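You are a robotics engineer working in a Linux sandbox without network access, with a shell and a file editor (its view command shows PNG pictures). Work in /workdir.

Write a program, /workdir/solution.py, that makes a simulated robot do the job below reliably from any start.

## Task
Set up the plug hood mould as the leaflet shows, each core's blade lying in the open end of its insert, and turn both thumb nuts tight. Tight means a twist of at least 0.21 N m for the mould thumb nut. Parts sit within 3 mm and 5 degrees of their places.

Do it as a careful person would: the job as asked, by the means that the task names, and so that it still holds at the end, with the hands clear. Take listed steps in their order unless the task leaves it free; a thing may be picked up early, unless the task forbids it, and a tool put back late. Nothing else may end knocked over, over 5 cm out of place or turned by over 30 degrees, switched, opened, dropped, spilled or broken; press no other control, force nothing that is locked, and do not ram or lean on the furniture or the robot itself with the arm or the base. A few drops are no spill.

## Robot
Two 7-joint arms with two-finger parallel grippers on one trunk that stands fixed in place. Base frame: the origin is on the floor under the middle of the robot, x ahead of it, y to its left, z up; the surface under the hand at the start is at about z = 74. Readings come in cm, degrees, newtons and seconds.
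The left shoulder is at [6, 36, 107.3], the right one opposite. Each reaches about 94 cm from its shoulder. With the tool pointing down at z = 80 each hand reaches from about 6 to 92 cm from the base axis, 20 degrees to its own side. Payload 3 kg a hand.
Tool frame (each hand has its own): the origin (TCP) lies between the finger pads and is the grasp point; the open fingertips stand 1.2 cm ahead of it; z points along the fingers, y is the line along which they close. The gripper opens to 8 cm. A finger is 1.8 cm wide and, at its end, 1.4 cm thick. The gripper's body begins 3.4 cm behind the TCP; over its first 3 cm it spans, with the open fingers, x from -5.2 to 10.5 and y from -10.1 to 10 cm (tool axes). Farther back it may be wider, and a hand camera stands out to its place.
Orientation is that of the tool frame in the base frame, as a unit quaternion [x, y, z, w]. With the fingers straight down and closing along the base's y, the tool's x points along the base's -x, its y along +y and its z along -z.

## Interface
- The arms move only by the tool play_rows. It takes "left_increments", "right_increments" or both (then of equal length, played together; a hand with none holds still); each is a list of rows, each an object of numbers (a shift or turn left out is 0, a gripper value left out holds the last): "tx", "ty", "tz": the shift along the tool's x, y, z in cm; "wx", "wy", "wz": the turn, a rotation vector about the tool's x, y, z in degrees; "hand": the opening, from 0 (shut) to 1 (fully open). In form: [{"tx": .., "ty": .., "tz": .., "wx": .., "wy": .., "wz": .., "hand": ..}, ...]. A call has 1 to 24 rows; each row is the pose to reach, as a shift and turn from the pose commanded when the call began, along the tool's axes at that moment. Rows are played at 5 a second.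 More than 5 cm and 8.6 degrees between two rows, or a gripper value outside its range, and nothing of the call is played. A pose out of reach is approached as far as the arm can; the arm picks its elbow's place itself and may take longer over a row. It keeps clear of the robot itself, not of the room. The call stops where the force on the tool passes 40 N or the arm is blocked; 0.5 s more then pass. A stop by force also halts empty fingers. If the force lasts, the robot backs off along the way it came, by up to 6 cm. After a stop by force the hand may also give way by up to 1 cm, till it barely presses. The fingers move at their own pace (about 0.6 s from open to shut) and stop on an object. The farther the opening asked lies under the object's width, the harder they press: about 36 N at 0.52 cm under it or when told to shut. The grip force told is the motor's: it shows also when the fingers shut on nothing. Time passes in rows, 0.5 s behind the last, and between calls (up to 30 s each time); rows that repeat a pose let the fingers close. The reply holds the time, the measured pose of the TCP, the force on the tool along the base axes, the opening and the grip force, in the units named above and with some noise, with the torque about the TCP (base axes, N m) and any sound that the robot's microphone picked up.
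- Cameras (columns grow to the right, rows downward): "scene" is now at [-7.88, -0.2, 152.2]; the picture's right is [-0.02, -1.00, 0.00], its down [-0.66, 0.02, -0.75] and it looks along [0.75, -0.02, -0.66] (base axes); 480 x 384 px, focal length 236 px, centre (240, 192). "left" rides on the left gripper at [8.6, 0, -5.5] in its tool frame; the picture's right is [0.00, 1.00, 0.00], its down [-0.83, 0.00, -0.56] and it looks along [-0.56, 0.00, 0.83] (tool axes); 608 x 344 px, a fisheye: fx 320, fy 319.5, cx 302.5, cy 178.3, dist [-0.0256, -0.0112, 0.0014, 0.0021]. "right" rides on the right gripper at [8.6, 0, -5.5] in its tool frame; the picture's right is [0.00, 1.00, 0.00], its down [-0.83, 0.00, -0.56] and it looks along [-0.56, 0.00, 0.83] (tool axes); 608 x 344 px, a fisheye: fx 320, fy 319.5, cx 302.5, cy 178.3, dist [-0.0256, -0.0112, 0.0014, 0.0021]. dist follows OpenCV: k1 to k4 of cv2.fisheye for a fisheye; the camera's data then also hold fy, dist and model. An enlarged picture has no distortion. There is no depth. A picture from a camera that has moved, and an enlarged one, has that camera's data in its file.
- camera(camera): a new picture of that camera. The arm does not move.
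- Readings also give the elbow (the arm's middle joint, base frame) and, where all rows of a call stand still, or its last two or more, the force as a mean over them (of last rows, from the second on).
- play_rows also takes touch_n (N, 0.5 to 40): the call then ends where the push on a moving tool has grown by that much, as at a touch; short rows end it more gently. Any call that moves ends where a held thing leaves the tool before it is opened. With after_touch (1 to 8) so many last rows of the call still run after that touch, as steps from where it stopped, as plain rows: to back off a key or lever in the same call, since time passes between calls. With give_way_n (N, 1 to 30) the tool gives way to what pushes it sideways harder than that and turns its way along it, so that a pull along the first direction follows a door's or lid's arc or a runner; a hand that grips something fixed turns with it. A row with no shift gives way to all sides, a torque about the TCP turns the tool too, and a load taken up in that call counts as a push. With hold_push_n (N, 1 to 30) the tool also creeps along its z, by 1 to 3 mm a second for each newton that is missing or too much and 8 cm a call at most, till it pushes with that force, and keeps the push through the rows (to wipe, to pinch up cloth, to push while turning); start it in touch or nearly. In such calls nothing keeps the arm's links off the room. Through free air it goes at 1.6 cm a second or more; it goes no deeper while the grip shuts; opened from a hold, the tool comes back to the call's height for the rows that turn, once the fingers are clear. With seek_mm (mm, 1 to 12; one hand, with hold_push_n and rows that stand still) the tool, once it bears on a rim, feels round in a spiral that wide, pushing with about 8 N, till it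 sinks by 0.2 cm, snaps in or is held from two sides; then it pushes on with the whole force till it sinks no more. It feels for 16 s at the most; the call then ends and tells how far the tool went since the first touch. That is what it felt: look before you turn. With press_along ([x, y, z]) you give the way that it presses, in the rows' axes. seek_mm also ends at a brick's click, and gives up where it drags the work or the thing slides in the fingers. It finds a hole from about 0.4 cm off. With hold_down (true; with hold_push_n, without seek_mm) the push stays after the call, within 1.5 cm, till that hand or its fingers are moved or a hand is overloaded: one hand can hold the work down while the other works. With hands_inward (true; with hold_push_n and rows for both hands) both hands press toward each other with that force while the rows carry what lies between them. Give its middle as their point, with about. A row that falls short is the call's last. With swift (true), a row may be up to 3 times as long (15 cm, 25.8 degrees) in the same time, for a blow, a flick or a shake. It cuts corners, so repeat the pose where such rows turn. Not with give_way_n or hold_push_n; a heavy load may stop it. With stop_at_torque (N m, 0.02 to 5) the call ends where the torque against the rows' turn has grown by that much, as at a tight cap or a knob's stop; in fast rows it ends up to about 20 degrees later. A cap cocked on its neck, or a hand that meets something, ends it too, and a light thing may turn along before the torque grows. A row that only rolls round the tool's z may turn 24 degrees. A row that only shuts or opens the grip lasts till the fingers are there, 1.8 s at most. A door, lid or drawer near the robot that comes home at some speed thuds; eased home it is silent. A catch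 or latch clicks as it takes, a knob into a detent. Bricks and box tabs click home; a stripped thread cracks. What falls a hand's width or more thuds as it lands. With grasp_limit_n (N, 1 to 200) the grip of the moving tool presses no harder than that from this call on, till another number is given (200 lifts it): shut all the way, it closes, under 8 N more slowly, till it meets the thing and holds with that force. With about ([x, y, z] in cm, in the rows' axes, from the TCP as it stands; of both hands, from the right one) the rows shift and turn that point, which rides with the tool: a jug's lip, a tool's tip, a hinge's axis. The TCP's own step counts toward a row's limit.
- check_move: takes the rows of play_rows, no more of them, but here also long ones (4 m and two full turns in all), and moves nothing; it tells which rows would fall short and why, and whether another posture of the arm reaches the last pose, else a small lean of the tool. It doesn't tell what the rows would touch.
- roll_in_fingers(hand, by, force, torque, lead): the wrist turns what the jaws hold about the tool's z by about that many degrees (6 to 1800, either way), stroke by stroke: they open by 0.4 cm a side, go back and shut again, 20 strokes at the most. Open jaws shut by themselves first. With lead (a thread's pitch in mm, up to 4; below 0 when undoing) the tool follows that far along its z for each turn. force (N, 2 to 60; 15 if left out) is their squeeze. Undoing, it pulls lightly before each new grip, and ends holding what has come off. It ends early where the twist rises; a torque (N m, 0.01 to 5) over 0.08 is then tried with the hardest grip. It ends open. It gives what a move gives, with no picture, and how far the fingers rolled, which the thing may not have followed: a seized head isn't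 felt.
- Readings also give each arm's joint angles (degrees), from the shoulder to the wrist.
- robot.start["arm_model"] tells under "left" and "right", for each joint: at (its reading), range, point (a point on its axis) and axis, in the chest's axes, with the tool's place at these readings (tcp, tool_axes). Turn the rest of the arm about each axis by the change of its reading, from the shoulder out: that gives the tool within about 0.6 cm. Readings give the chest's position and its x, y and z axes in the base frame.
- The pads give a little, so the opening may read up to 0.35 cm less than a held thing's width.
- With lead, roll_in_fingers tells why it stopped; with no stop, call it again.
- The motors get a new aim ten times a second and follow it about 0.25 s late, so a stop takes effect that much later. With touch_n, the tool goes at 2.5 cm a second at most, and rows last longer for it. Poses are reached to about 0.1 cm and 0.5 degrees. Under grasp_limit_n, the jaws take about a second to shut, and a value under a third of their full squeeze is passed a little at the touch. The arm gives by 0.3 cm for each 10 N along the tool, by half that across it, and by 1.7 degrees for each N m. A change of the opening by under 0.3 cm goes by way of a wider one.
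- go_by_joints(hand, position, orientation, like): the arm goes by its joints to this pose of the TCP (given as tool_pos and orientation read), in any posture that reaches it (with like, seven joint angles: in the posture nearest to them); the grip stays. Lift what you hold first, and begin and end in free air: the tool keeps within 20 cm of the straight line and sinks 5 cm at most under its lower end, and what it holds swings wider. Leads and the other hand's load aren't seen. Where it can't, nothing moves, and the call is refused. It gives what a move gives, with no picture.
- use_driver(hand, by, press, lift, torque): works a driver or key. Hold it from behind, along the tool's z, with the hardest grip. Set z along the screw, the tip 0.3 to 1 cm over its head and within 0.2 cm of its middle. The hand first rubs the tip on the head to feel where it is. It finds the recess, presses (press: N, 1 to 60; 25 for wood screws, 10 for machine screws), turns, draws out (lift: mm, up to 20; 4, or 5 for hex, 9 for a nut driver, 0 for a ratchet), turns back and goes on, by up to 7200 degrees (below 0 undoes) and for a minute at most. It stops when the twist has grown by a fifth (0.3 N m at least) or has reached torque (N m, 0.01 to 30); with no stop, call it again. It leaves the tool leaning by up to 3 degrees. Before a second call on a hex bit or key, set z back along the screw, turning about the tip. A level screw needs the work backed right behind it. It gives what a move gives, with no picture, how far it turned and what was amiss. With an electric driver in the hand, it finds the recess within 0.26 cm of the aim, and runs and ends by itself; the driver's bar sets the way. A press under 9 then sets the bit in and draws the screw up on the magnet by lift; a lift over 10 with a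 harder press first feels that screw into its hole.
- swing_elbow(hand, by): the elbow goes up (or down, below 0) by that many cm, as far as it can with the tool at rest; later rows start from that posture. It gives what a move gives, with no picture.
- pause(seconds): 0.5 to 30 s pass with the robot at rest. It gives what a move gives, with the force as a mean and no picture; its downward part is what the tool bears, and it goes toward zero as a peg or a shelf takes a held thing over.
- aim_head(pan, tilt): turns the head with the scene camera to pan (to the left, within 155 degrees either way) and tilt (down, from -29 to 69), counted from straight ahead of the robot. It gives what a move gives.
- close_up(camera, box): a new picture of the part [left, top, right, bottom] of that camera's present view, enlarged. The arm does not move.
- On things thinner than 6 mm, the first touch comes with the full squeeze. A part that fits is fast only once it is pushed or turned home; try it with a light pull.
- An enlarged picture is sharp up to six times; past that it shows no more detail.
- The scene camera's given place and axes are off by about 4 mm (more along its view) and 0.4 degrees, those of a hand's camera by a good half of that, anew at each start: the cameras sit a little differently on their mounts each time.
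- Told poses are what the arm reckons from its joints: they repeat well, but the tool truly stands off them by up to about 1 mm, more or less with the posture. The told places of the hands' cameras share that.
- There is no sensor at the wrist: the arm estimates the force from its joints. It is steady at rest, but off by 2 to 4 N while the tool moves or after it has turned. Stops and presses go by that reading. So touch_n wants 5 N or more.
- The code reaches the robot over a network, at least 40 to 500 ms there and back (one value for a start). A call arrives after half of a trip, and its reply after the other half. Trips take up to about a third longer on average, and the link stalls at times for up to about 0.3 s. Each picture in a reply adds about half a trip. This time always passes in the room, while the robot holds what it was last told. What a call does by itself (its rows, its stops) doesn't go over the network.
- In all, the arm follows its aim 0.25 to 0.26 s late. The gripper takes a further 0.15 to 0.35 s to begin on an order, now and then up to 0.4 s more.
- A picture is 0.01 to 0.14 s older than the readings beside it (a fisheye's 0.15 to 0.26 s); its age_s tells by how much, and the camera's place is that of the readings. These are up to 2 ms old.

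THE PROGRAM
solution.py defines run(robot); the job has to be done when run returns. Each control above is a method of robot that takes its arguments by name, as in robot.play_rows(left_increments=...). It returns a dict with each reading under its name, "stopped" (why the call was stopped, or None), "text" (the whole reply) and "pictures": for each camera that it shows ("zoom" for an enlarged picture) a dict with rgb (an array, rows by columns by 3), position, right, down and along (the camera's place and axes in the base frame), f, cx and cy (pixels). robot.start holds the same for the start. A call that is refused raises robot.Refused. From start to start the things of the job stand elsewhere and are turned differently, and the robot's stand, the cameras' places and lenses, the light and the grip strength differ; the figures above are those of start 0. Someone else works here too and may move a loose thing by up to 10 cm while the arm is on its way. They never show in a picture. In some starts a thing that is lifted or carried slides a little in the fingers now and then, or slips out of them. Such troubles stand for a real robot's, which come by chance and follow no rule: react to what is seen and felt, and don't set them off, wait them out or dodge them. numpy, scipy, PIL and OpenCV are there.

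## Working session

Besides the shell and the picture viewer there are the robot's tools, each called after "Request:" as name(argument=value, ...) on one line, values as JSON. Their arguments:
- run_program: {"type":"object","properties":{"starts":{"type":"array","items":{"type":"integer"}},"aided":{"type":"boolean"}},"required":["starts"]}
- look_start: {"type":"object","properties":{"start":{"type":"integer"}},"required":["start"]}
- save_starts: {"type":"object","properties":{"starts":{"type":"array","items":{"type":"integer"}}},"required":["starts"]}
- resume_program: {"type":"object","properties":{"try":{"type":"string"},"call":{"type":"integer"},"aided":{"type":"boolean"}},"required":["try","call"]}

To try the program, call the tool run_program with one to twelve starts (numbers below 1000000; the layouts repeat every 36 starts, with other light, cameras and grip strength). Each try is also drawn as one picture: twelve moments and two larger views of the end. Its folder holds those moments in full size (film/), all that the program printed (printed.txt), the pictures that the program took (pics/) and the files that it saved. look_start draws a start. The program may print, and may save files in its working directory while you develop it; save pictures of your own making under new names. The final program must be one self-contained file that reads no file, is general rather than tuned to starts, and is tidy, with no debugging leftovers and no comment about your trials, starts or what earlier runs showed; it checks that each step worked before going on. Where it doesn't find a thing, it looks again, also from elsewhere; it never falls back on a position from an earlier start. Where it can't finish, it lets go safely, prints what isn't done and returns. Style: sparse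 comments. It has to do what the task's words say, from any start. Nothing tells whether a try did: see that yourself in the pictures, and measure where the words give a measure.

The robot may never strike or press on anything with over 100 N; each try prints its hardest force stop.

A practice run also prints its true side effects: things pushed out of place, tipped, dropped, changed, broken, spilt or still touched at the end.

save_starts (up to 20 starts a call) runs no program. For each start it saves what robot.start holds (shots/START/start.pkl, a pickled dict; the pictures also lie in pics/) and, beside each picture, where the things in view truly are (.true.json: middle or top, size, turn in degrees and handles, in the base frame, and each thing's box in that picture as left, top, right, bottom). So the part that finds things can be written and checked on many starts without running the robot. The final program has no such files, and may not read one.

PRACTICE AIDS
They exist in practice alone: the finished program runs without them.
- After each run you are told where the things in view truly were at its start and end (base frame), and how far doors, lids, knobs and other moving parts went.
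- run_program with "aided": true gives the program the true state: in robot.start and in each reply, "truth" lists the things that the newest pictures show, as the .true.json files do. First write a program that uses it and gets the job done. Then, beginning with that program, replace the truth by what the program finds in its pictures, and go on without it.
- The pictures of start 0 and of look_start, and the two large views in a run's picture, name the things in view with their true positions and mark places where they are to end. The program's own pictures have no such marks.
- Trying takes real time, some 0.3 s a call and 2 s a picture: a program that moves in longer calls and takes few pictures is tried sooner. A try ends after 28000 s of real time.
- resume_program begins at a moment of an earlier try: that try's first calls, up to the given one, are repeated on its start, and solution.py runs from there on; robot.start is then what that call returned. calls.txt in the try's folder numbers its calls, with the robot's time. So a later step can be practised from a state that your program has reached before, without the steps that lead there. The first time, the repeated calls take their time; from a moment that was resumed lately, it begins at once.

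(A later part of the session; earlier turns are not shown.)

```bash
cd /workdir && ls -la . src tools tmp runs && wc -l src/*.py && cat tmp/exp2.py && cat tools/build.sh
```

```text
.:
total 132
drwxr-xr-x  9 agent agent  4096 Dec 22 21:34 .
drwxr-xr-x 22 root  root   4096 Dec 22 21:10 ..
drwxr-xr-x  2 agent agent  4096 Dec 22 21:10 pics
drwxr-xr-x 23 agent agent  4096 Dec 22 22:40 runs
drwxr-xr-x 42 agent agent  4096 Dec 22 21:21 shots
-rw-r--r--  1 agent agent 86666 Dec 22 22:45 solution.py
drwxr-xr-x  2 agent agent  4096 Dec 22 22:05 src
drwxr-xr-x  3 agent agent  4096 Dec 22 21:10 start0
drwxr-xr-x  2 agent agent  4096 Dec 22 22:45 tmp
drwxr-xr-x  2 agent agent  4096 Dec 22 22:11 tools

runs:
total 92
drwxr-xr-x 23 agent agent 4096 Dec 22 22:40 .
drwxr-xr-x  9 agent agent 4096 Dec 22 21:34 ..
drwxr-xr-x  3 agent agent 4096 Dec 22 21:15 002_start0
drwxr-xr-x  4 agent agent 4096 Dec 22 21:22 004_start0
drwxr-xr-x  4 agent agent 4096 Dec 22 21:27 005_start0
drwxr-xr-x  4 agent agent 4096 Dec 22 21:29 006_start0
drwxr-xr-x  4 agent agent 4096 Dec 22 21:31 007_start0
drwxr-xr-x  4 agent agent 4096 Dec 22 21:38 008_start0
drwxr-xr-x  4 agent agent 4096 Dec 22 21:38 008_start1
drwxr-xr-x  4 agent agent 4096 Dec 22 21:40 008_start10
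drwxr-xr-x  4 agent agent 4096 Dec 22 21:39 008_start11
drwxr-xr-x  4 agent agent 4096 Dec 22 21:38 008_start2
drwxr-xr-x  4 agent agent 4096 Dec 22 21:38 008_start3
drwxr-xr-x  4 agent agent 4096 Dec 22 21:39 008_start4
drwxr-xr-x  4 agent agent 4096 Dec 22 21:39 008_start5
drwxr-xr-x  4 agent agent 4096 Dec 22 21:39 008_start6
drwxr-xr-x  4 agent agent 4096 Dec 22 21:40 008_start7
drwxr-xr-x  4 agent agent 4096 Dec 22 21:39 008_start8
drwxr-xr-x  4 agent agent 4096 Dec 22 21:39 008_start9
drwxr-xr-x  4 agent agent 4096 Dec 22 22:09 009_start2
drwxr-xr-x  4 agent agent 4096 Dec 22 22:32 010_start10
drwxr-xr-x  3 agent agent 4096 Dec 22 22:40 011_start10
drwxr-xr-x  3 agent agent 4096 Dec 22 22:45 012_start10

src:
total 88
drwxr-xr-x 2 agent agent  4096 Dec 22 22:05 .
drwxr-xr-x 9 agent agent  4096 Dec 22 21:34 ..
-rw-r--r-- 1 agent agent  2188 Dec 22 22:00 a_head.py
-rw-r--r-- 1 agent agent 10980 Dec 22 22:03 b_shape.py
-rw-r--r-- 1 agent agent 12685 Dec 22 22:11 c_vision.py
-rw-r--r-- 1 agent agent  4838 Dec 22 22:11 d_find.py
-rw-r--r-- 1 agent agent  7566 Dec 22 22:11 e_arm.py
-rw-r--r-- 1 agent agent 12079 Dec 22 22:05 f_plan.py
-rw-r--r-- 1 agent agent 11262 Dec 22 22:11 g_job.py
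-rw-r--r-- 1 agent agent  5502 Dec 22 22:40 z_dev.py

tmp:
total 5424
drwxr-xr-x 2 agent agent    4096 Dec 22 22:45 .
drwxr-xr-x 9 agent agent    4096 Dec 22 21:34 ..
-rw-r--r-- 1 agent agent 1224599 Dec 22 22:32 a.png
-rw-r--r-- 1 agent agent 3082935 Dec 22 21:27 b.png
-rw-r--r-- 1 agent agent  941483 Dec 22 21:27 c.png
-rw-r--r-- 1 agent agent     278 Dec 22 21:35 cam0.pkl
-rw-r--r-- 1 agent agent    1550 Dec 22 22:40 exp1.py
-rw-r--r-- 1 agent agent    2011 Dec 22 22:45 exp2.py
-rw-r--r-- 1 agent agent    1409 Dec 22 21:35 m1.py
-rw-r--r-- 1 agent agent    2822 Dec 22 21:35 m2.py
-rw-r--r-- 1 agent agent    1904 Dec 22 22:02 o0
-rw-r--r-- 1 agent agent    1999 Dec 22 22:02 o1
-rw-r--r-- 1 agent agent    8991 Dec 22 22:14 plan.txt
-rw-r--r-- 1 agent agent    1737 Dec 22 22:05 plan_all.py
-rw-r--r-- 1 agent agent  231873 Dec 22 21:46 rows.pkl
-rw-r--r-- 1 agent agent    1435 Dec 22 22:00 t1.py
-rw-r--r-- 1 agent agent     977 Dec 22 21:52 t2.py
-rw-r--r-- 1 agent agent     681 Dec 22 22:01 t3.py
-rw-r--r-- 1 agent agent     453 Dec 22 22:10 t4.py

tools:
total 36
drwxr-xr-x 2 agent agent 4096 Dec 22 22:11 .
drwxr-xr-x 9 agent agent 4096 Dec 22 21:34 ..
-rwxr-xr-x 1 agent agent 1214 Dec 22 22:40 build.sh
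-rw-r--r-- 1 agent agent 2702 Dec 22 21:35 bundle.py
-rw-r--r-- 1 agent agent  942 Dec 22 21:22 layouts.py
-rw-r--r-- 1 agent agent 3532 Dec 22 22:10 lib.py
-rw-r--r-- 1 agent agent 1073 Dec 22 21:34 meas.py
-rw-r--r-- 1 agent agent  635 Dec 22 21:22 mont.py
-rw-r--r-- 1 agent agent  352 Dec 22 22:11 rep.py
   90 src/a_head.py
  225 src/b_shape.py
  254 src/c_vision.py
   94 src/d_find.py
  149 src/e_arm.py
  204 src/f_plan.py
  225 src/g_job.py
  135 src/z_dev.py
 1376 total

def _run(robot):
    j=Job(robot); j.begin(); a=j.arms[1]; a.robot=robot._r
    def show(tag):
        r=a.reading; T=[(t['centre'],t['yaw']) for t in r.get('truth',[]) if 'nut' in t['name'] and t['centre'][2]>77]
        print(tag,'t',r['time_s'],r['right_tool_pos'],'F',r.get('right_mean force',r['right_contact_force']),'T',r['right_wrist_torque'],'w',a.opening,r['right_gripper_force'],'q7',r['right_joint angles'][6],T,(r['stopped'] or '')[:90],[l for l in r['text'].split('\n') if 'sound' in l or 'heard' in l])

    def roll(deg,step=24,**k):
        n=int(np.ceil(abs(deg)/step)); return a.send([{'wz':wrap(deg*(i+1)/n)} for i in range(n)],**k)
    def mean(tag,n=8):
        T=[]
        for k in range(n):
            a.reading=a.robot.pause(seconds=.5); T.append(a.reading['right_wrist_torque'][2])
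        show(tag+' MEAN %.2f sd %.2f'%(np.mean(T),np.std(T)))
    def rif(**k):
        a.reading=a.robot.roll_in_fingers(hand='right',**k); show('rif %s %s %s'%(k,a.reading['fingers rolled'],a.reading['strokes']))
    roll(-70-np.degrees(a.joints[6])); a.glide(shift(64.28,-16.79,81.0)@turn('z',heading(a.pose@DOWN))@DOWN)
    mean('open'); a.send([{}],0,grasp_limit_n=25); 
    roll(50,4,stop_at_torque=.15); show('loose'); mean('loose'); a.set_opening(3.9); mean('open')
    roll(-50); rif(by=50,force=25,torque=.22,lead=1.25)
    for i in range(3):
        roll(-70-np.degrees(a.joints[6])); a.send([{}],0,grasp_limit_n=25); roll(60,4,stop_at_torque=.15); show('stroke'); a.set_opening(3.9)
    roll(-70-np.degrees(a.joints[6])); a.send([{}],0,grasp_limit_n=25)
    for i in range(7):
        roll(5); mean('slip25',5)
    a.set_opening(3.9); mean('open')
    roll(-70-np.degrees(a.joints[6])); a.send([{}],0,grasp_limit_n=25); roll(96); show('fast25')
    a.send([{}],3.9,grasp_limit_n=200);  roll(-70-np.degrees(a.joints[6]))
    rif(by=90,force=60,torque=.3,lead=1.25)
    rif(by=90,force=60,torque=.5,lead=1.25)
    roll(-70-np.degrees(a.joints[6])); a.send([{}],0); roll(96); show('fast35')
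#!/bin/bash
# build.sh            -> clean solution.py (note(...) statements stripped)
# build.sh dev [state.pkl]  -> with logging; optional saved state to resume from
cd /workdir && python3 - "$@" <<'P'
import sys,glob,ast,re
src=''.join(open(f).read() for f in sorted(glob.glob('src/[a-y]_*.py')))
if len(sys.argv)>1:
    st=sys.argv[2] if len(sys.argv)>2 else None
    if st:
        import pickle,os,numpy as np
        D=pickle.load(open(st,'rb')); S=pickle.load(open(os.path.dirname(st)+'/log.pkl','rb'))[0]; S.pop('truth',None)
        for q in S['pictures'].values(): q['rgb']=np.zeros(q['rgb'].shape[:2]+(0,),np.uint8)
        D['start']=S
    src+='RESUME=%r\nRESUME_CALL=%d\n'%(pickle.dumps(D) if st else None,int(re.findall(r'state_(\d+)',st)[0]) if st else 0)+open('src/z_dev.py').read()
else:
    drop=set()
    for n in ast.walk(ast.parse(src)):
        if isinstance(n,ast.Expr) and isinstance(n.value,ast.Call) and getattr(n.value.func,'id','')=='note': drop|=set(range(n.lineno,n.end_lineno+1))
    src='\n'.join(l for i,l in enumerate(src.split('\n'),1) if i not in drop).rstrip()+'\n'
compile(src,'solution.py','exec'); open('solution.py','w').write(src); print(len(src.split('\n')),'lines')
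P
```

Request:
resume_program(try="012_start10", call=249, aided=true)

```text
start 10: the program ran to its end; ended at 756 s after 106 calls; force stops 0; side effects: hm nut1 is still touched; picture: runs/013_start10/film.png
truly, at the start (base frame, cm): brass cavity insert middle [53.1, 7.1, 75.0], turned -59.0 degrees; wide core pin middle [55.1, -31.1, 75.6], turned 133.0 degrees; copper cavity insert middle [64.3, 18.9, 75.0], turned -103.0 degrees; slim core pin middle [62.5, -29.9, 75.6], turned 79.0 degrees; copper cavity insert middle [59.1, 10.6, 75.0], turned -103.0 degrees; slim core pin middle [48.8, -13.6, 75.6], turned -168.0 degrees; brass cavity insert middle [66.4, 12.3, 75.0], turned -105.0 degrees; wide core pin middle [71.3, -27.8, 75.6], turned 165.0 degrees; guide pin middle [53.5, -7.0, 76.1], turned 120.0 degrees; guide pin middle [52.9, 2.4, 76.1], turned 59.0 degrees; mould top plate middle [72.7, -6.9, 74.8], turned -89.0 degrees; sprue bush middle [79.7, -31.6, 75.2], turned 32.0 degrees; mould thumb nut middle [72.2, 25.1, 74.8], turned 42.0 degrees; mould thumb nut middle [80.0, -19.0, 74.8], turned -163.0 degrees; nylon spacer middle [60.0, -38.9, 78.3], turned -90.0 degrees; mould bolster middle [63.0, -6.0, 77.6], turned -90.0 degrees
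truly, at the end (base frame, cm): brass cavity insert middle [64.3, -0.6, 76.4], turned -91.0 degrees; wide core pin middle [62.2, -0.6, 77.0], turned -90.0 degrees; copper cavity insert middle [64.3, -4.2, 76.4], turned -90.0 degrees; slim core pin middle [62.2, -4.2, 77.0], turned -90.0 degrees; copper cavity insert middle [64.2, -7.8, 76.4], turned -90.0 degrees; slim core pin middle [62.1, -7.7, 77.0], turned -90.0 degrees; brass cavity insert middle [64.2, -11.4, 76.4], turned -90.0 degrees; wide core pin middle [62.2, -11.4, 77.0], turned -90.0 degrees; guide pin middle [64.2, -14.2, 77.5], turned 120.0 degrees; guide pin middle [64.3, 2.2, 77.5], turned 74.0 degrees; mould top plate middle [64.2, -6.0, 78.2], turned -90.0 degrees; sprue bush middle [64.2, -6.0, 79.2], turned 61.0 degrees; mould thumb nut middle [72.2, 25.1, 74.8], turned 42.0 degrees; mould thumb nut middle [64.2, -16.8, 79.8], turned 169.0 degrees; mould bolster middle [63.0, -6.0, 77.6], turned -90.0 degrees; sprue bush block middle [77.5, -25.7, 74.8], turned -90.0 degrees
 20.8 q7 -13.1 [([64.3, -16.8, 79.8], -171.0)]  []
stroke t 642.4 [64.26, -16.79, 80.99] F [-1.4, 0.8, -1.0] T [0.04, -0.21, 0.09] w 2.88 18.7 q7 -55.6 [([64.3, -16.8, 79.8], -172.0)] stopped in row 3 (right hand): the torque grew by the amount asked; the commanded pose is  []
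stroke t 648.2 [64.25, -16.77, 81.03] F [-0.8, 0.0, -1.3] T [0.05, -0.22, -0.06] w 2.94 19.7 q7 -65.7 [([64.3, -16.8, 79.8], -169.0)] stopped in row 3 (right hand): the torque grew by the amount asked; the commanded pose is  []
slip25 MEAN -0.03 sd 0.01 t 660.8 [64.26, -16.74, 81.03] F [-0.31, 1.46, -1.84] T [-0.11, -0.07, -0.04] w 2.92 19.2 q7 -64.8 [([64.3, -16.8, 79.8], -169.0)]  []
slip25 MEAN -0.16 sd 0.02 t 668.4 [64.26, -16.85, 81.03] F [-0.17, -3.31, -1.7] T [0.03, -0.11, -0.2] w 2.88 18.8 q7 -60.5 [([64.3, -16.8, 79.8], -168.0)]  []
slip25 MEAN 0.09 sd 0.06 t 676.0 [64.29, -16.77, 81.02] F [-0.51, -0.71, -0.58] T [-0.09, -0.05, 0.0] w 2.88 20.5 q7 -56.1 [([64.3, -16.8, 79.8], -171.0)]  []
slip25 MEAN 0.00 sd 0.04 t 683.6 [64.3, -16.78, 81.02] F [0.39, 0.05, -1.73] T [0.01, -0.13, -0.06] w 2.88 20.4 q7 -51.8 [([64.3, -16.8, 79.8], -176.0)]  []
slip25 MEAN 0.05 sd 0.07 t 691.4 [64.3, -16.77, 81.02] F [0.85, 1.17, -1.02] T [-0.06, 0.06, 0.08] w 2.88 20.4 q7 -47.5 [([64.3, -16.8, 79.8], -180.0)]  []
slip25 MEAN 0.07 sd 0.03 t 699.2 [64.29, -16.81, 81.02] F [0.42, -2.32, -1.43] T [0.06, 0.17, 0.12] w 2.9 21.1 q7 -43.1 [([64.3, -16.8, 79.8], 177.0)]  []
slip25 MEAN 0.01 sd 0.08 t 706.9 [64.33, -16.73, 81.04] F [5.3, -0.94, -3.65] T [-0.07, 0.25, -0.05] w 2.92 22.5 q7 -38.7 [([64.3, -16.8, 79.8], 177.0)]  []
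open MEAN -0.21 sd 0.03 t 718.8 [64.29, -16.77, 81.02] F [1.57, 0.06, -3.17] T [-0.25, 0.14, -0.19] w 3.93 0.0 q7 -38.8 [([64.3, -16.8, 79.8], 177.0)]  []
fast25 t 724.3 [64.27, -16.83, 81.0] F [1.6, -3.2, -3.8] T [-0.31, 0.19, -0.16] w 2.94 20.9 q7 18.3 [([64.3, -16.8, 79.8], 173.0)]  []
rif {'by': 90, 'force': 60, 'torque': 0.3, 'lead': 1.25} 21.0 2 t 741.9 [64.25, -16.79, 81.0] F [0.51, 0.01, -1.25] T [0.06, 0.05, -0.02] w 4.56 0.1 q7 -39.4 [([64.3, -16.8, 79.8], 172.0)] the twist at the wrist rose to the torque asked for []
rif {'by': 90, 'force': 60, 'torque': 0.5, 'lead': 1.25} 90.0 2 t 750.8 [64.25, -16.85, 81.0] F [3.16, -1.1, -4.41] T [-0.3, 0.66, -0.4] w 4.45 0.2 q7 39.7 [([64.3, -16.8, 79.8], 171.0)]  []
fast35 t 756.3 [64.27, -16.87, 80.98] F [1.4, -2.2, -4.1] T [-0.02, 0.32, -0.48] w 2.94 35.0 q7 27.6 [([64.2, -16.8, 79.8], 169.0)]  []
END calls 201 cpu 1 real 266
```

```bash
cd /workdir && cat runs/013_start10/printed.txt | cut -c1-330; echo; cat runs/012_start10/printed.txt | cut -c1-260 | tail -60
```

```text
open MEAN 0.19 sd 0.03 t 590.4 [64.23, -16.76, 80.97] F [-0.24, -1.64, -1.73] T [0.06, 0.08, 0.15] w 3.86 0.1 q7 -79.3 [([64.3, -16.8, 79.9], -17.0)]  []
loose t 596.1 [64.28, -16.77, 80.96] F [1.4, -1.0, -0.3] T [-0.06, 0.1, -0.27] w 2.94 20.0 q7 -35.4 [([64.3, -16.8, 79.8], -67.0)]  []
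loose MEAN -0.23 sd 0.02 t 606.7 [64.28, -16.77, 80.96] F [2.42, -0.33, -0.68] T [-0.03, 0.15, -0.28] w 2.94 21.0 q7 -35.5 [([64.3, -16.8, 79.8], -67.0)]  []
open MEAN -0.26 sd 0.03 t 619.4 [64.28, -16.77, 80.96] F [2.16, -0.08, -0.79] T [-0.07, 0.36, -0.3] w 3.93 0.1 q7 -35.5 [([64.3, -16.8, 79.8], -67.0)]  []
rif {'by': 50, 'force': 25, 'torque': 0.22, 'lead': 1.25} 50.0 1 t 627.1 [64.27, -16.8, 80.99] F [1.81, 0.91, -1.47] T [0.03, 0.27, -0.28] w 4.54 0.0 q7 -35.2 [([64.3, -16.8, 79.8], -116.0)]  []
stroke t 635.4 [64.29, -16.81, 80.98] F [0.3, -0.8, -1.3] T [-0.14, 0.24, -0.14] w 2.94 20.8 q7 -13.1 [([64.3, -16.8, 79.8], -171.0)]  []
stroke t 642.4 [64.26, -16.79, 80.99] F [-1.4, 0.8, -1.0] T [0.04, -0.21, 0.09] w 2.88 18.7 q7 -55.6 [([64.3, -16.8, 79.8], -172.0)] stopped in row 3 (right hand): the torque grew by the amount asked; the commanded pose is  []
stroke t 648.2 [64.25, -16.77, 81.03] F [-0.8, 0.0, -1.3] T [0.05, -0.22, -0.06] w 2.94 19.7 q7 -65.7 [([64.3, -16.8, 79.8], -169.0)] stopped in row 3 (right hand): the torque grew by the amount asked; the commanded pose is  []
slip25 MEAN -0.03 sd 0.01 t 660.8 [64.26, -16.74, 81.03] F [-0.31, 1.46, -1.84] T [-0.11, -0.07, -0.04] w 2.92 19.2 q7 -64.8 [([64.3, -16.8, 79.8], -169.0)]  []
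slip25 MEAN -0.16 sd 0.02 t 668.4 [64.26, -16.85, 81.03] F [-0.17, -3.31, -1.7] T [0.03, -0.11, -0.2] w 2.88 18.8 q7 -60.5 [([64.3, -16.8, 79.8], -168.0)]  []
slip25 MEAN 0.09 sd 0.06 t 676.0 [64.29, -16.77, 81.02] F [-0.51, -0.71, -0.58] T [-0.09, -0.05, 0.0] w 2.88 20.5 q7 -56.1 [([64.3, -16.8, 79.8], -171.0)]  []
slip25 MEAN 0.00 sd 0.04 t 683.6 [64.3, -16.78, 81.02] F [0.39, 0.05, -1.73] T [0.01, -0.13, -0.06] w 2.88 20.4 q7 -51.8 [([64.3, -16.8, 79.8], -176.0)]  []
slip25 MEAN 0.05 sd 0.07 t 691.4 [64.3, -16.77, 81.02] F [0.85, 1.17, -1.02] T [-0.06, 0.06, 0.08] w 2.88 20.4 q7 -47.5 [([64.3, -16.8, 79.8], -180.0)]  []
slip25 MEAN 0.07 sd 0.03 t 699.2 [64.29, -16.81, 81.02] F [0.42, -2.32, -1.43] T [0.06, 0.17, 0.12] w 2.9 21.1 q7 -43.1 [([64.3, -16.8, 79.8], 177.0)]  []
slip25 MEAN 0.01 sd 0.08 t 706.9 [64.33, -16.73, 81.04] F [5.3, -0.94, -3.65] T [-0.07, 0.25, -0.05] w 2.92 22.5 q7 -38.7 [([64.3, -16.8, 79.8], 177.0)]  []
open MEAN -0.21 sd 0.03 t 718.8 [64.29, -16.77, 81.02] F [1.57, 0.06, -3.17] T [-0.25, 0.14, -0.19] w 3.93 0.0 q7 -38.8 [([64.3, -16.8, 79.8], 177.0)]  []
fast25 t 724.3 [64.27, -16.83, 81.0] F [1.6, -3.2, -3.8] T [-0.31, 0.19, -0.16] w 2.94 20.9 q7 18.3 [([64.3, -16.8, 79.8], 173.0)]  []
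rif {'by': 90, 'force': 60, 'torque': 0.3, 'lead': 1.25} 21.0 2 t 741.9 [64.25, -16.79, 81.0] F [0.51, 0.01, -1.25] T [0.06, 0.05, -0.02] w 4.56 0.1 q7 -39.4 [([64.3, -16.8, 79.8], 172.0)] the twist at the wrist rose to the torque asked for []
rif {'by': 90, 'force': 60, 'torque': 0.5, 'lead': 1.25} 90.0 2 t 750.8 [64.25, -16.85, 81.0] F [3.16, -1.1, -4.41] T [-0.3, 0.66, -0.4] w 4.45 0.2 q7 39.7 [([64.3, -16.8, 79.8], 171.0)]  []
fast35 t 756.3 [64.27, -16.87, 80.98] F [1.4, -2.2, -4.1] T [-0.02, 0.32, -0.48] w 2.94 35.0 q7 27.6 [([64.2, -16.8, 79.8], 169.0)]  []
END calls 201 cpu 1 real 266

start t 490.9 [64.3, -16.83, 81.82] F [-0.7, 0.5, -0.4] T [0.1, 0.06, 0.15] w 2.92 34.8 q7 54.9 [([64.3, -16.8, 80.6], -162.0)] stopped in row 16 (right hand): the force on the tool changed by as much as was asked; the []
open t 492.7 [64.3, -16.83, 81.82] F [-0.69, 0.6, -0.25] T [0.08, 0.07, 0.19] w 3.93 0.1 q7 54.9 [([64.3, -16.8, 80.6], -162.0)]  []
back t 495.8 [64.31, -16.75, 81.85] F [-3.1, 1.9, 4.6] T [0.3, -0.75, 0.86] w 3.93 0.1 q7 -160.6 [([64.3, -16.8, 80.6], -162.0)]  []
shut t 498.5 [64.27, -16.79, 81.71] F [-3.59, 1.31, 4.04] T [0.48, -0.76, 0.83] w 2.92 34.7 q7 -160.3 [([64.3, -16.8, 80.6], -162.0)]  []
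turn 253 t 502.4 [64.3, -16.85, 81.63] F [2.2, -1.3, -5.9] T [-0.45, 0.74, -0.9] w 2.92 35.0 q7 93.2 [([64.3, -16.8, 80.5], -90.0)]  []
back t 508.1 [64.23, -16.85, 81.7] F [-0.3, 0.9, 0.7] T [-0.16, -0.13, 0.05] w 3.93 0.1 q7 -156.7 [([64.3, -16.8, 80.5], -90.0)]  []
shut t 510.8 [64.31, -16.82, 81.6] F [0.88, -0.82, 1.13] T [-0.11, -0.02, 0.04] w 2.86 34.9 q7 -156.7 [([64.3, -16.8, 80.5], -90.0)]  []
turn 508 t 514.0 [64.28, -16.81, 81.53] F [5.1, -6.0, -6.2] T [-0.35, 1.0, -0.96] w 2.86 35.0 q7 97.8 [([64.3, -16.8, 80.4], -18.0)]  []
back t 518.7 [64.25, -16.78, 81.59] F [0.1, 0.0, 0.5] T [-0.01, -0.05, -0.04] w 3.84 0.0 q7 -156.5 [([64.3, -16.8, 80.4], -18.0)]  []
shut t 521.4 [64.36, -16.76, 81.6] F [0.28, -0.38, 0.63] T [-0.03, 0.05, -0.07] w 2.92 34.6 q7 -156.4 [([64.3, -16.8, 80.4], -18.0)]  []
turn 761 t 524.6 [64.29, -16.75, 81.5] F [0.5, -3.8, -6.4] T [-0.33, 0.82, -0.87] w 2.92 34.9 q7 97.4 [([64.3, -16.8, 80.3], 53.0)]  []
back t 529.3 [64.32, -16.74, 81.6] F [0.0, 0.8, 0.3] T [-0.04, 0.06, -0.1] w 3.91 0.1 q7 -155.9 [([64.3, -16.8, 80.3], 53.0)]  []
shut t 532.0 [64.35, -16.78, 81.43] F [0.5, -0.19, 0.56] T [-0.1, 0.12, 0.05] w 2.9 35.2 q7 -155.5 [([64.3, -16.8, 80.3], 53.0)]  []
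turn 1015 t 535.2 [64.28, -16.82, 81.36] F [0.0, -3.8, -7.0] T [-0.14, 0.74, -0.98] w 2.86 34.5 q7 98.0 [([64.3, -16.8, 80.2], 130.0)]  []
back t 540.2 [64.33, -16.85, 81.42] F [-0.9, -0.2, -0.8] T [0.01, -0.21, -0.3] w 3.84 0.0 q7 -156.0 [([64.3, -16.8, 80.2], 130.0)]  []
shut t 542.8 [64.36, -16.79, 81.43] F [0.31, -2.59, -0.99] T [0.14, -0.13, -0.08] w 2.92 35.1 q7 -155.2 [([64.3, -16.8, 80.2], 130.0)]  []
turn 1269 t 546.0 [64.27, -16.75, 81.35] F [2.8, -0.4, -7.2] T [-0.58, 0.85, -0.9] w 2.92 34.8 q7 99.0 [([64.3, -16.8, 80.1], -158.0)]  []
back t 551.2 [64.28, -16.7, 81.41] F [-1.1, 2.3, -0.1] T [-0.21, 0.03, -0.12] w 3.91 0.1 q7 -155.5 [([64.3, -16.8, 80.1], -158.0)]  []
shut t 553.8 [64.36, -16.77, 81.22] F [-1.27, 0.71, -0.03] T [0.02, -0.05, 0.1] w 2.9 34.9 q7 -155.3 [([64.3, -16.8, 80.1], -158.0)]  []
turn 1522 t 557.1 [64.28, -16.76, 81.13] F [-0.2, -0.7, -7.2] T [-0.51, 1.0, -0.98] w 2.9 34.5 q7 97.8 [([64.3, -16.8, 80.0], -84.0)]  []
back t 562.9 [64.3, -16.78, 81.23] F [-0.1, 1.7, 0.2] T [-0.23, -0.07, -0.1] w 3.89 0.1 q7 -155.1 [([64.3, -16.8, 80.0], -85.0)]  []
shut t 565.4 [64.3, -16.8, 81.23] F [0.44, 1.1, 0.66] T [-0.21, 0.01, -0.19] w 2.88 35.2 q7 -155.3 [([64.3, -16.8, 80.0], -85.0)]  []
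turn 1775 t 571.8 [64.29, -16.84, 81.15] F [2.9, -5.6, -7.2] T [-0.36, 1.05, -0.76] w 2.86 34.9 q7 98.0 [([64.3, -16.8, 79.9], -17.0)]  []
back t 576.4 [64.31, -16.79, 81.25] F [0.8, -1.3, -1.0] T [0.04, 0.08, 0.06] w 3.86 0.1 q7 -155.6 [([64.3, -16.8, 79.9], -17.0)]  []
shut t 579.0 [64.36, -16.77, 81.06] F [1.1, -2.58, -0.74] T [0.16, 0.13, 0.19] w 2.92 35.1 q7 -155.5 [([64.3, -16.8, 79.9], -17.0)]  []
turn 2028 t 584.6 [64.28, -16.73, 81.07] F [3.1, -1.5, -7.8] T [-0.46, 0.9, -0.67] w 2.92 34.7 q7 97.6 [([64.3, -16.8, 79.8], 171.0)]  []
back t 589.7 [64.26, -16.75, 81.1] F [-1.3, 2.9, -0.4] T [-0.37, -0.22, -0.17] w 3.91 0.1 q7 -155.5 [([64.3, -16.8, 79.8], 170.0)]  []
shut t 592.5 [64.37, -16.78, 81.0] F [-1.33, 1.1, 0.96] T [-0.25, -0.18, -0.02] w 2.92 34.7 q7 -154.7 [([64.3, -16.8, 79.8], 170.0)]  []
turn 2039 t 593.8 [64.27, -16.79, 81.0] F [-2.3, 0.3, 0.6] T [-0.08, 0.06, 0.29] w 2.88 35.0 q7 -144.1 [([64.3, -16.8, 79.8], 170.0)] stopped in row 3 (right hand): the torque grew by the amount asked; the commanded pose is  []
rest t 595.2 [64.28, -16.79, 81.0] F [-3.57, -0.34, -0.25] T [0.25, -0.08, 0.06] w 2.86 35.1 q7 -144.1 [([64.3, -16.8, 79.8], 170.0)]  []
rest t 596.5 [64.28, -16.79, 81.0] F [-3.72, -0.52, 0.31] T [-0.17, 0.08, 0.25] w 2.86 34.8 q7 -144.2 [([64.3, -16.8, 79.8], 170.0)]  []
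rest t 597.9 [64.28, -16.79, 81.0] F [-2.87, -0.05, 0.77] T [0.31, 0.06, 0.25] w 2.86 35.2 q7 -144.2 [([64.3, -16.8, 79.8], 170.0)]  []
open t 599.7 [64.39, -16.82, 81.0] F [-0.79, 0.15, 0.78] T [0.02, 0.17, -0.1] w 3.86 0.1 q7 -143.8 [([64.3, -16.8, 79.8], 170.0)]  []
shut t 602.6 [64.28, -16.79, 81.0] F [-0.89, -0.08, -1.07] T [-0.09, 0.21, -0.19] w 2.86 35.2 q7 -69.1 [([64.3, -16.8, 79.8], 170.0)]  []
more t 603.6 [64.28, -16.81, 81.0] F [-4.3, -0.8, 0.1] T [-0.2, 0.2, 0.02] w 2.86 35.5 q7 -68.3 [([64.3, -16.8, 79.8], 170.0)]  []
more t 604.7 [64.28, -16.83, 81.0] F [-3.3, -0.3, -2.1] T [0.09, 0.19, -0.13] w 2.86 35.2 q7 -67.6 [([64.3, -16.8, 79.8], 170.0)]  []
more t 605.6 [64.27, -16.88, 80.98] F [-4.6, -0.7, -1.6] T [-0.09, 0.17, 0.02] w 2.86 35.4 q7 -66.7 [([64.3, -16.8, 79.8], 170.0)]  []
more t 606.6 [64.26, -16.87, 80.97] F [-4.1, -1.0, -1.6] T [-0.13, 0.12, 0.05] w 2.86 34.3 q7 -65.3 [([64.3, -16.8, 79.8], 170.0)]  []
more t 607.7 [64.26, -16.89, 80.97] F [-5.0, -0.3, -0.4] T [-0.23, 0.02, 0.3] w 2.86 35.3 q7 -64.1 [([64.3, -16.8, 79.8], 170.0)]  []
more t 608.7 [64.26, -16.87, 80.96] F [-3.6, -2.2, -1.2] T [-0.04, 0.24, 0.29] w 2.88 34.2 q7 -62.4 [([64.3, -16.8, 79.8], 170.0)]  []
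more t 609.7 [64.26, -16.89, 80.96] F [-3.0, -1.0, -1.1] T [-0.1, 0.28, 0.13] w 2.88 34.6 q7 -61.2 [([64.3, -16.8, 79.8], 169.0)]  []
more t 610.7 [64.26, -16.85, 80.96] F [-3.9, -2.7, -1.6] T [-0.07, -0.01, 0.28] w 2.9 35.1 q7 -59.6 [([64.3, -16.8, 79.8], 169.0)]  []
more t 611.8 [64.26, -16.84, 80.95] F [-4.7, -2.0, 0.0] T [0.07, 0.15, 0.23] w 2.9 35.3 q7 -58.3 [([64.3, -16.8, 79.8], 169.0)]  []
more t 612.7 [64.26, -16.83, 80.95] F [-4.8, -1.6, 0.1] T [-0.01, 0.31, 0.19] w 2.92 34.9 q7 -56.9 [([64.3, -16.8, 79.8], 169.0)]  []
more t 613.8 [64.26, -16.84, 80.94] F [-3.8, -0.8, -1.6] T [-0.1, 0.31, 0.17] w 2.92 34.9 q7 -55.6 [([64.3, -16.8, 79.8], 169.0)]  []
more t 614.8 [64.25, -16.87, 80.94] F [-4.9, -0.8, -0.8] T [-0.11, 0.27, 0.08] w 2.92 35.2 q7 -54.4 [([64.3, -16.8, 79.8], 169.0)]  []
more t 615.8 [64.25, -16.88, 80.94] F [-6.0, -2.9, -0.1] T [0.01, 0.01, 0.07] w 2.92 35.0 q7 -53.0 [([64.3, -16.8, 79.8], 169.0)]  []
more t 616.8 [64.26, -16.84, 80.93] F [-4.2, -0.5, -0.9] T [-0.04, 0.21, 0.09] w 2.92 34.6 q7 -51.3 [([64.3, -16.8, 79.8], 169.0)]  []
open t 618.6 [64.26, -16.84, 80.93] F [0.47, -0.49, -2.71] T [-0.06, 0.38, -0.23] w 3.93 0.0 q7 -51.2 [([64.3, -16.8, 79.8], 169.0)]  []
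shut t 620.0 [64.26, -16.84, 80.93] F [1.06, -0.64, -2.41] T [0.03, 0.29, -0.15] w 2.92 34.5 q7 -51.2 [([64.3, -16.8, 79.8], 169.0)]  []
undo t 621.1 [64.26, -16.83, 80.93] F [-3.6, -0.9, -0.7] T [0.16, 0.31, -0.38] w 2.92 35.1 q7 -51.7 [([64.3, -16.8, 79.8], 169.0)]  []
undo t 622.0 [64.28, -16.8, 80.92] F [-2.4, -0.2, -2.1] T [0.02, 0.28, -0.22] w 2.92 35.0 q7 -53.5 [([64.3, -16.8, 79.8], 169.0)]  []
undo t 623.1 [64.29, -16.78, 80.92] F [-3.6, 0.2, -2.6] T [0.04, 0.29, -0.31] w 2.92 35.1 q7 -54.6 [([64.3, -16.8, 79.8], 169.0)]  []
undo t 624.2 [64.29, -16.75, 80.92] F [-4.1, 1.3, -2.4] T [-0.1, 0.15, -0.32] w 2.92 35.3 q7 -56.0 [([64.3, -16.8, 79.8], 169.0)]  []
undo t 625.2 [64.29, -16.76, 80.92] F [-5.5, 1.1, -0.8] T [-0.06, 0.24, -0.35] w 2.92 34.8 q7 -57.4 [([64.3, -16.8, 79.8], 169.0)]  []
undo t 626.4 [64.29, -16.74, 80.94] F [-3.6, 0.8, -2.8] T [0.1, 0.11, -0.28] w 2.9 34.8 q7 -58.7 [([64.3, -16.8, 79.8], 169.0)]  []
undo t 627.4 [64.28, -16.75, 80.95] F [-2.8, 1.3, -2.9] T [-0.14, 0.4, -0.11] w 2.9 34.9 q7 -60.1 [([64.3, -16.8, 79.8], 169.0)]  []
undo t 628.4 [64.28, -16.78, 80.95] F [-3.6, 1.2, -2.6] T [-0.14, 0.25, -0.1] w 2.88 34.6 q7 -61.7 [([64.3, -16.8, 79.8], 169.0)]  []
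END calls 204 cpu 1 real 196
```

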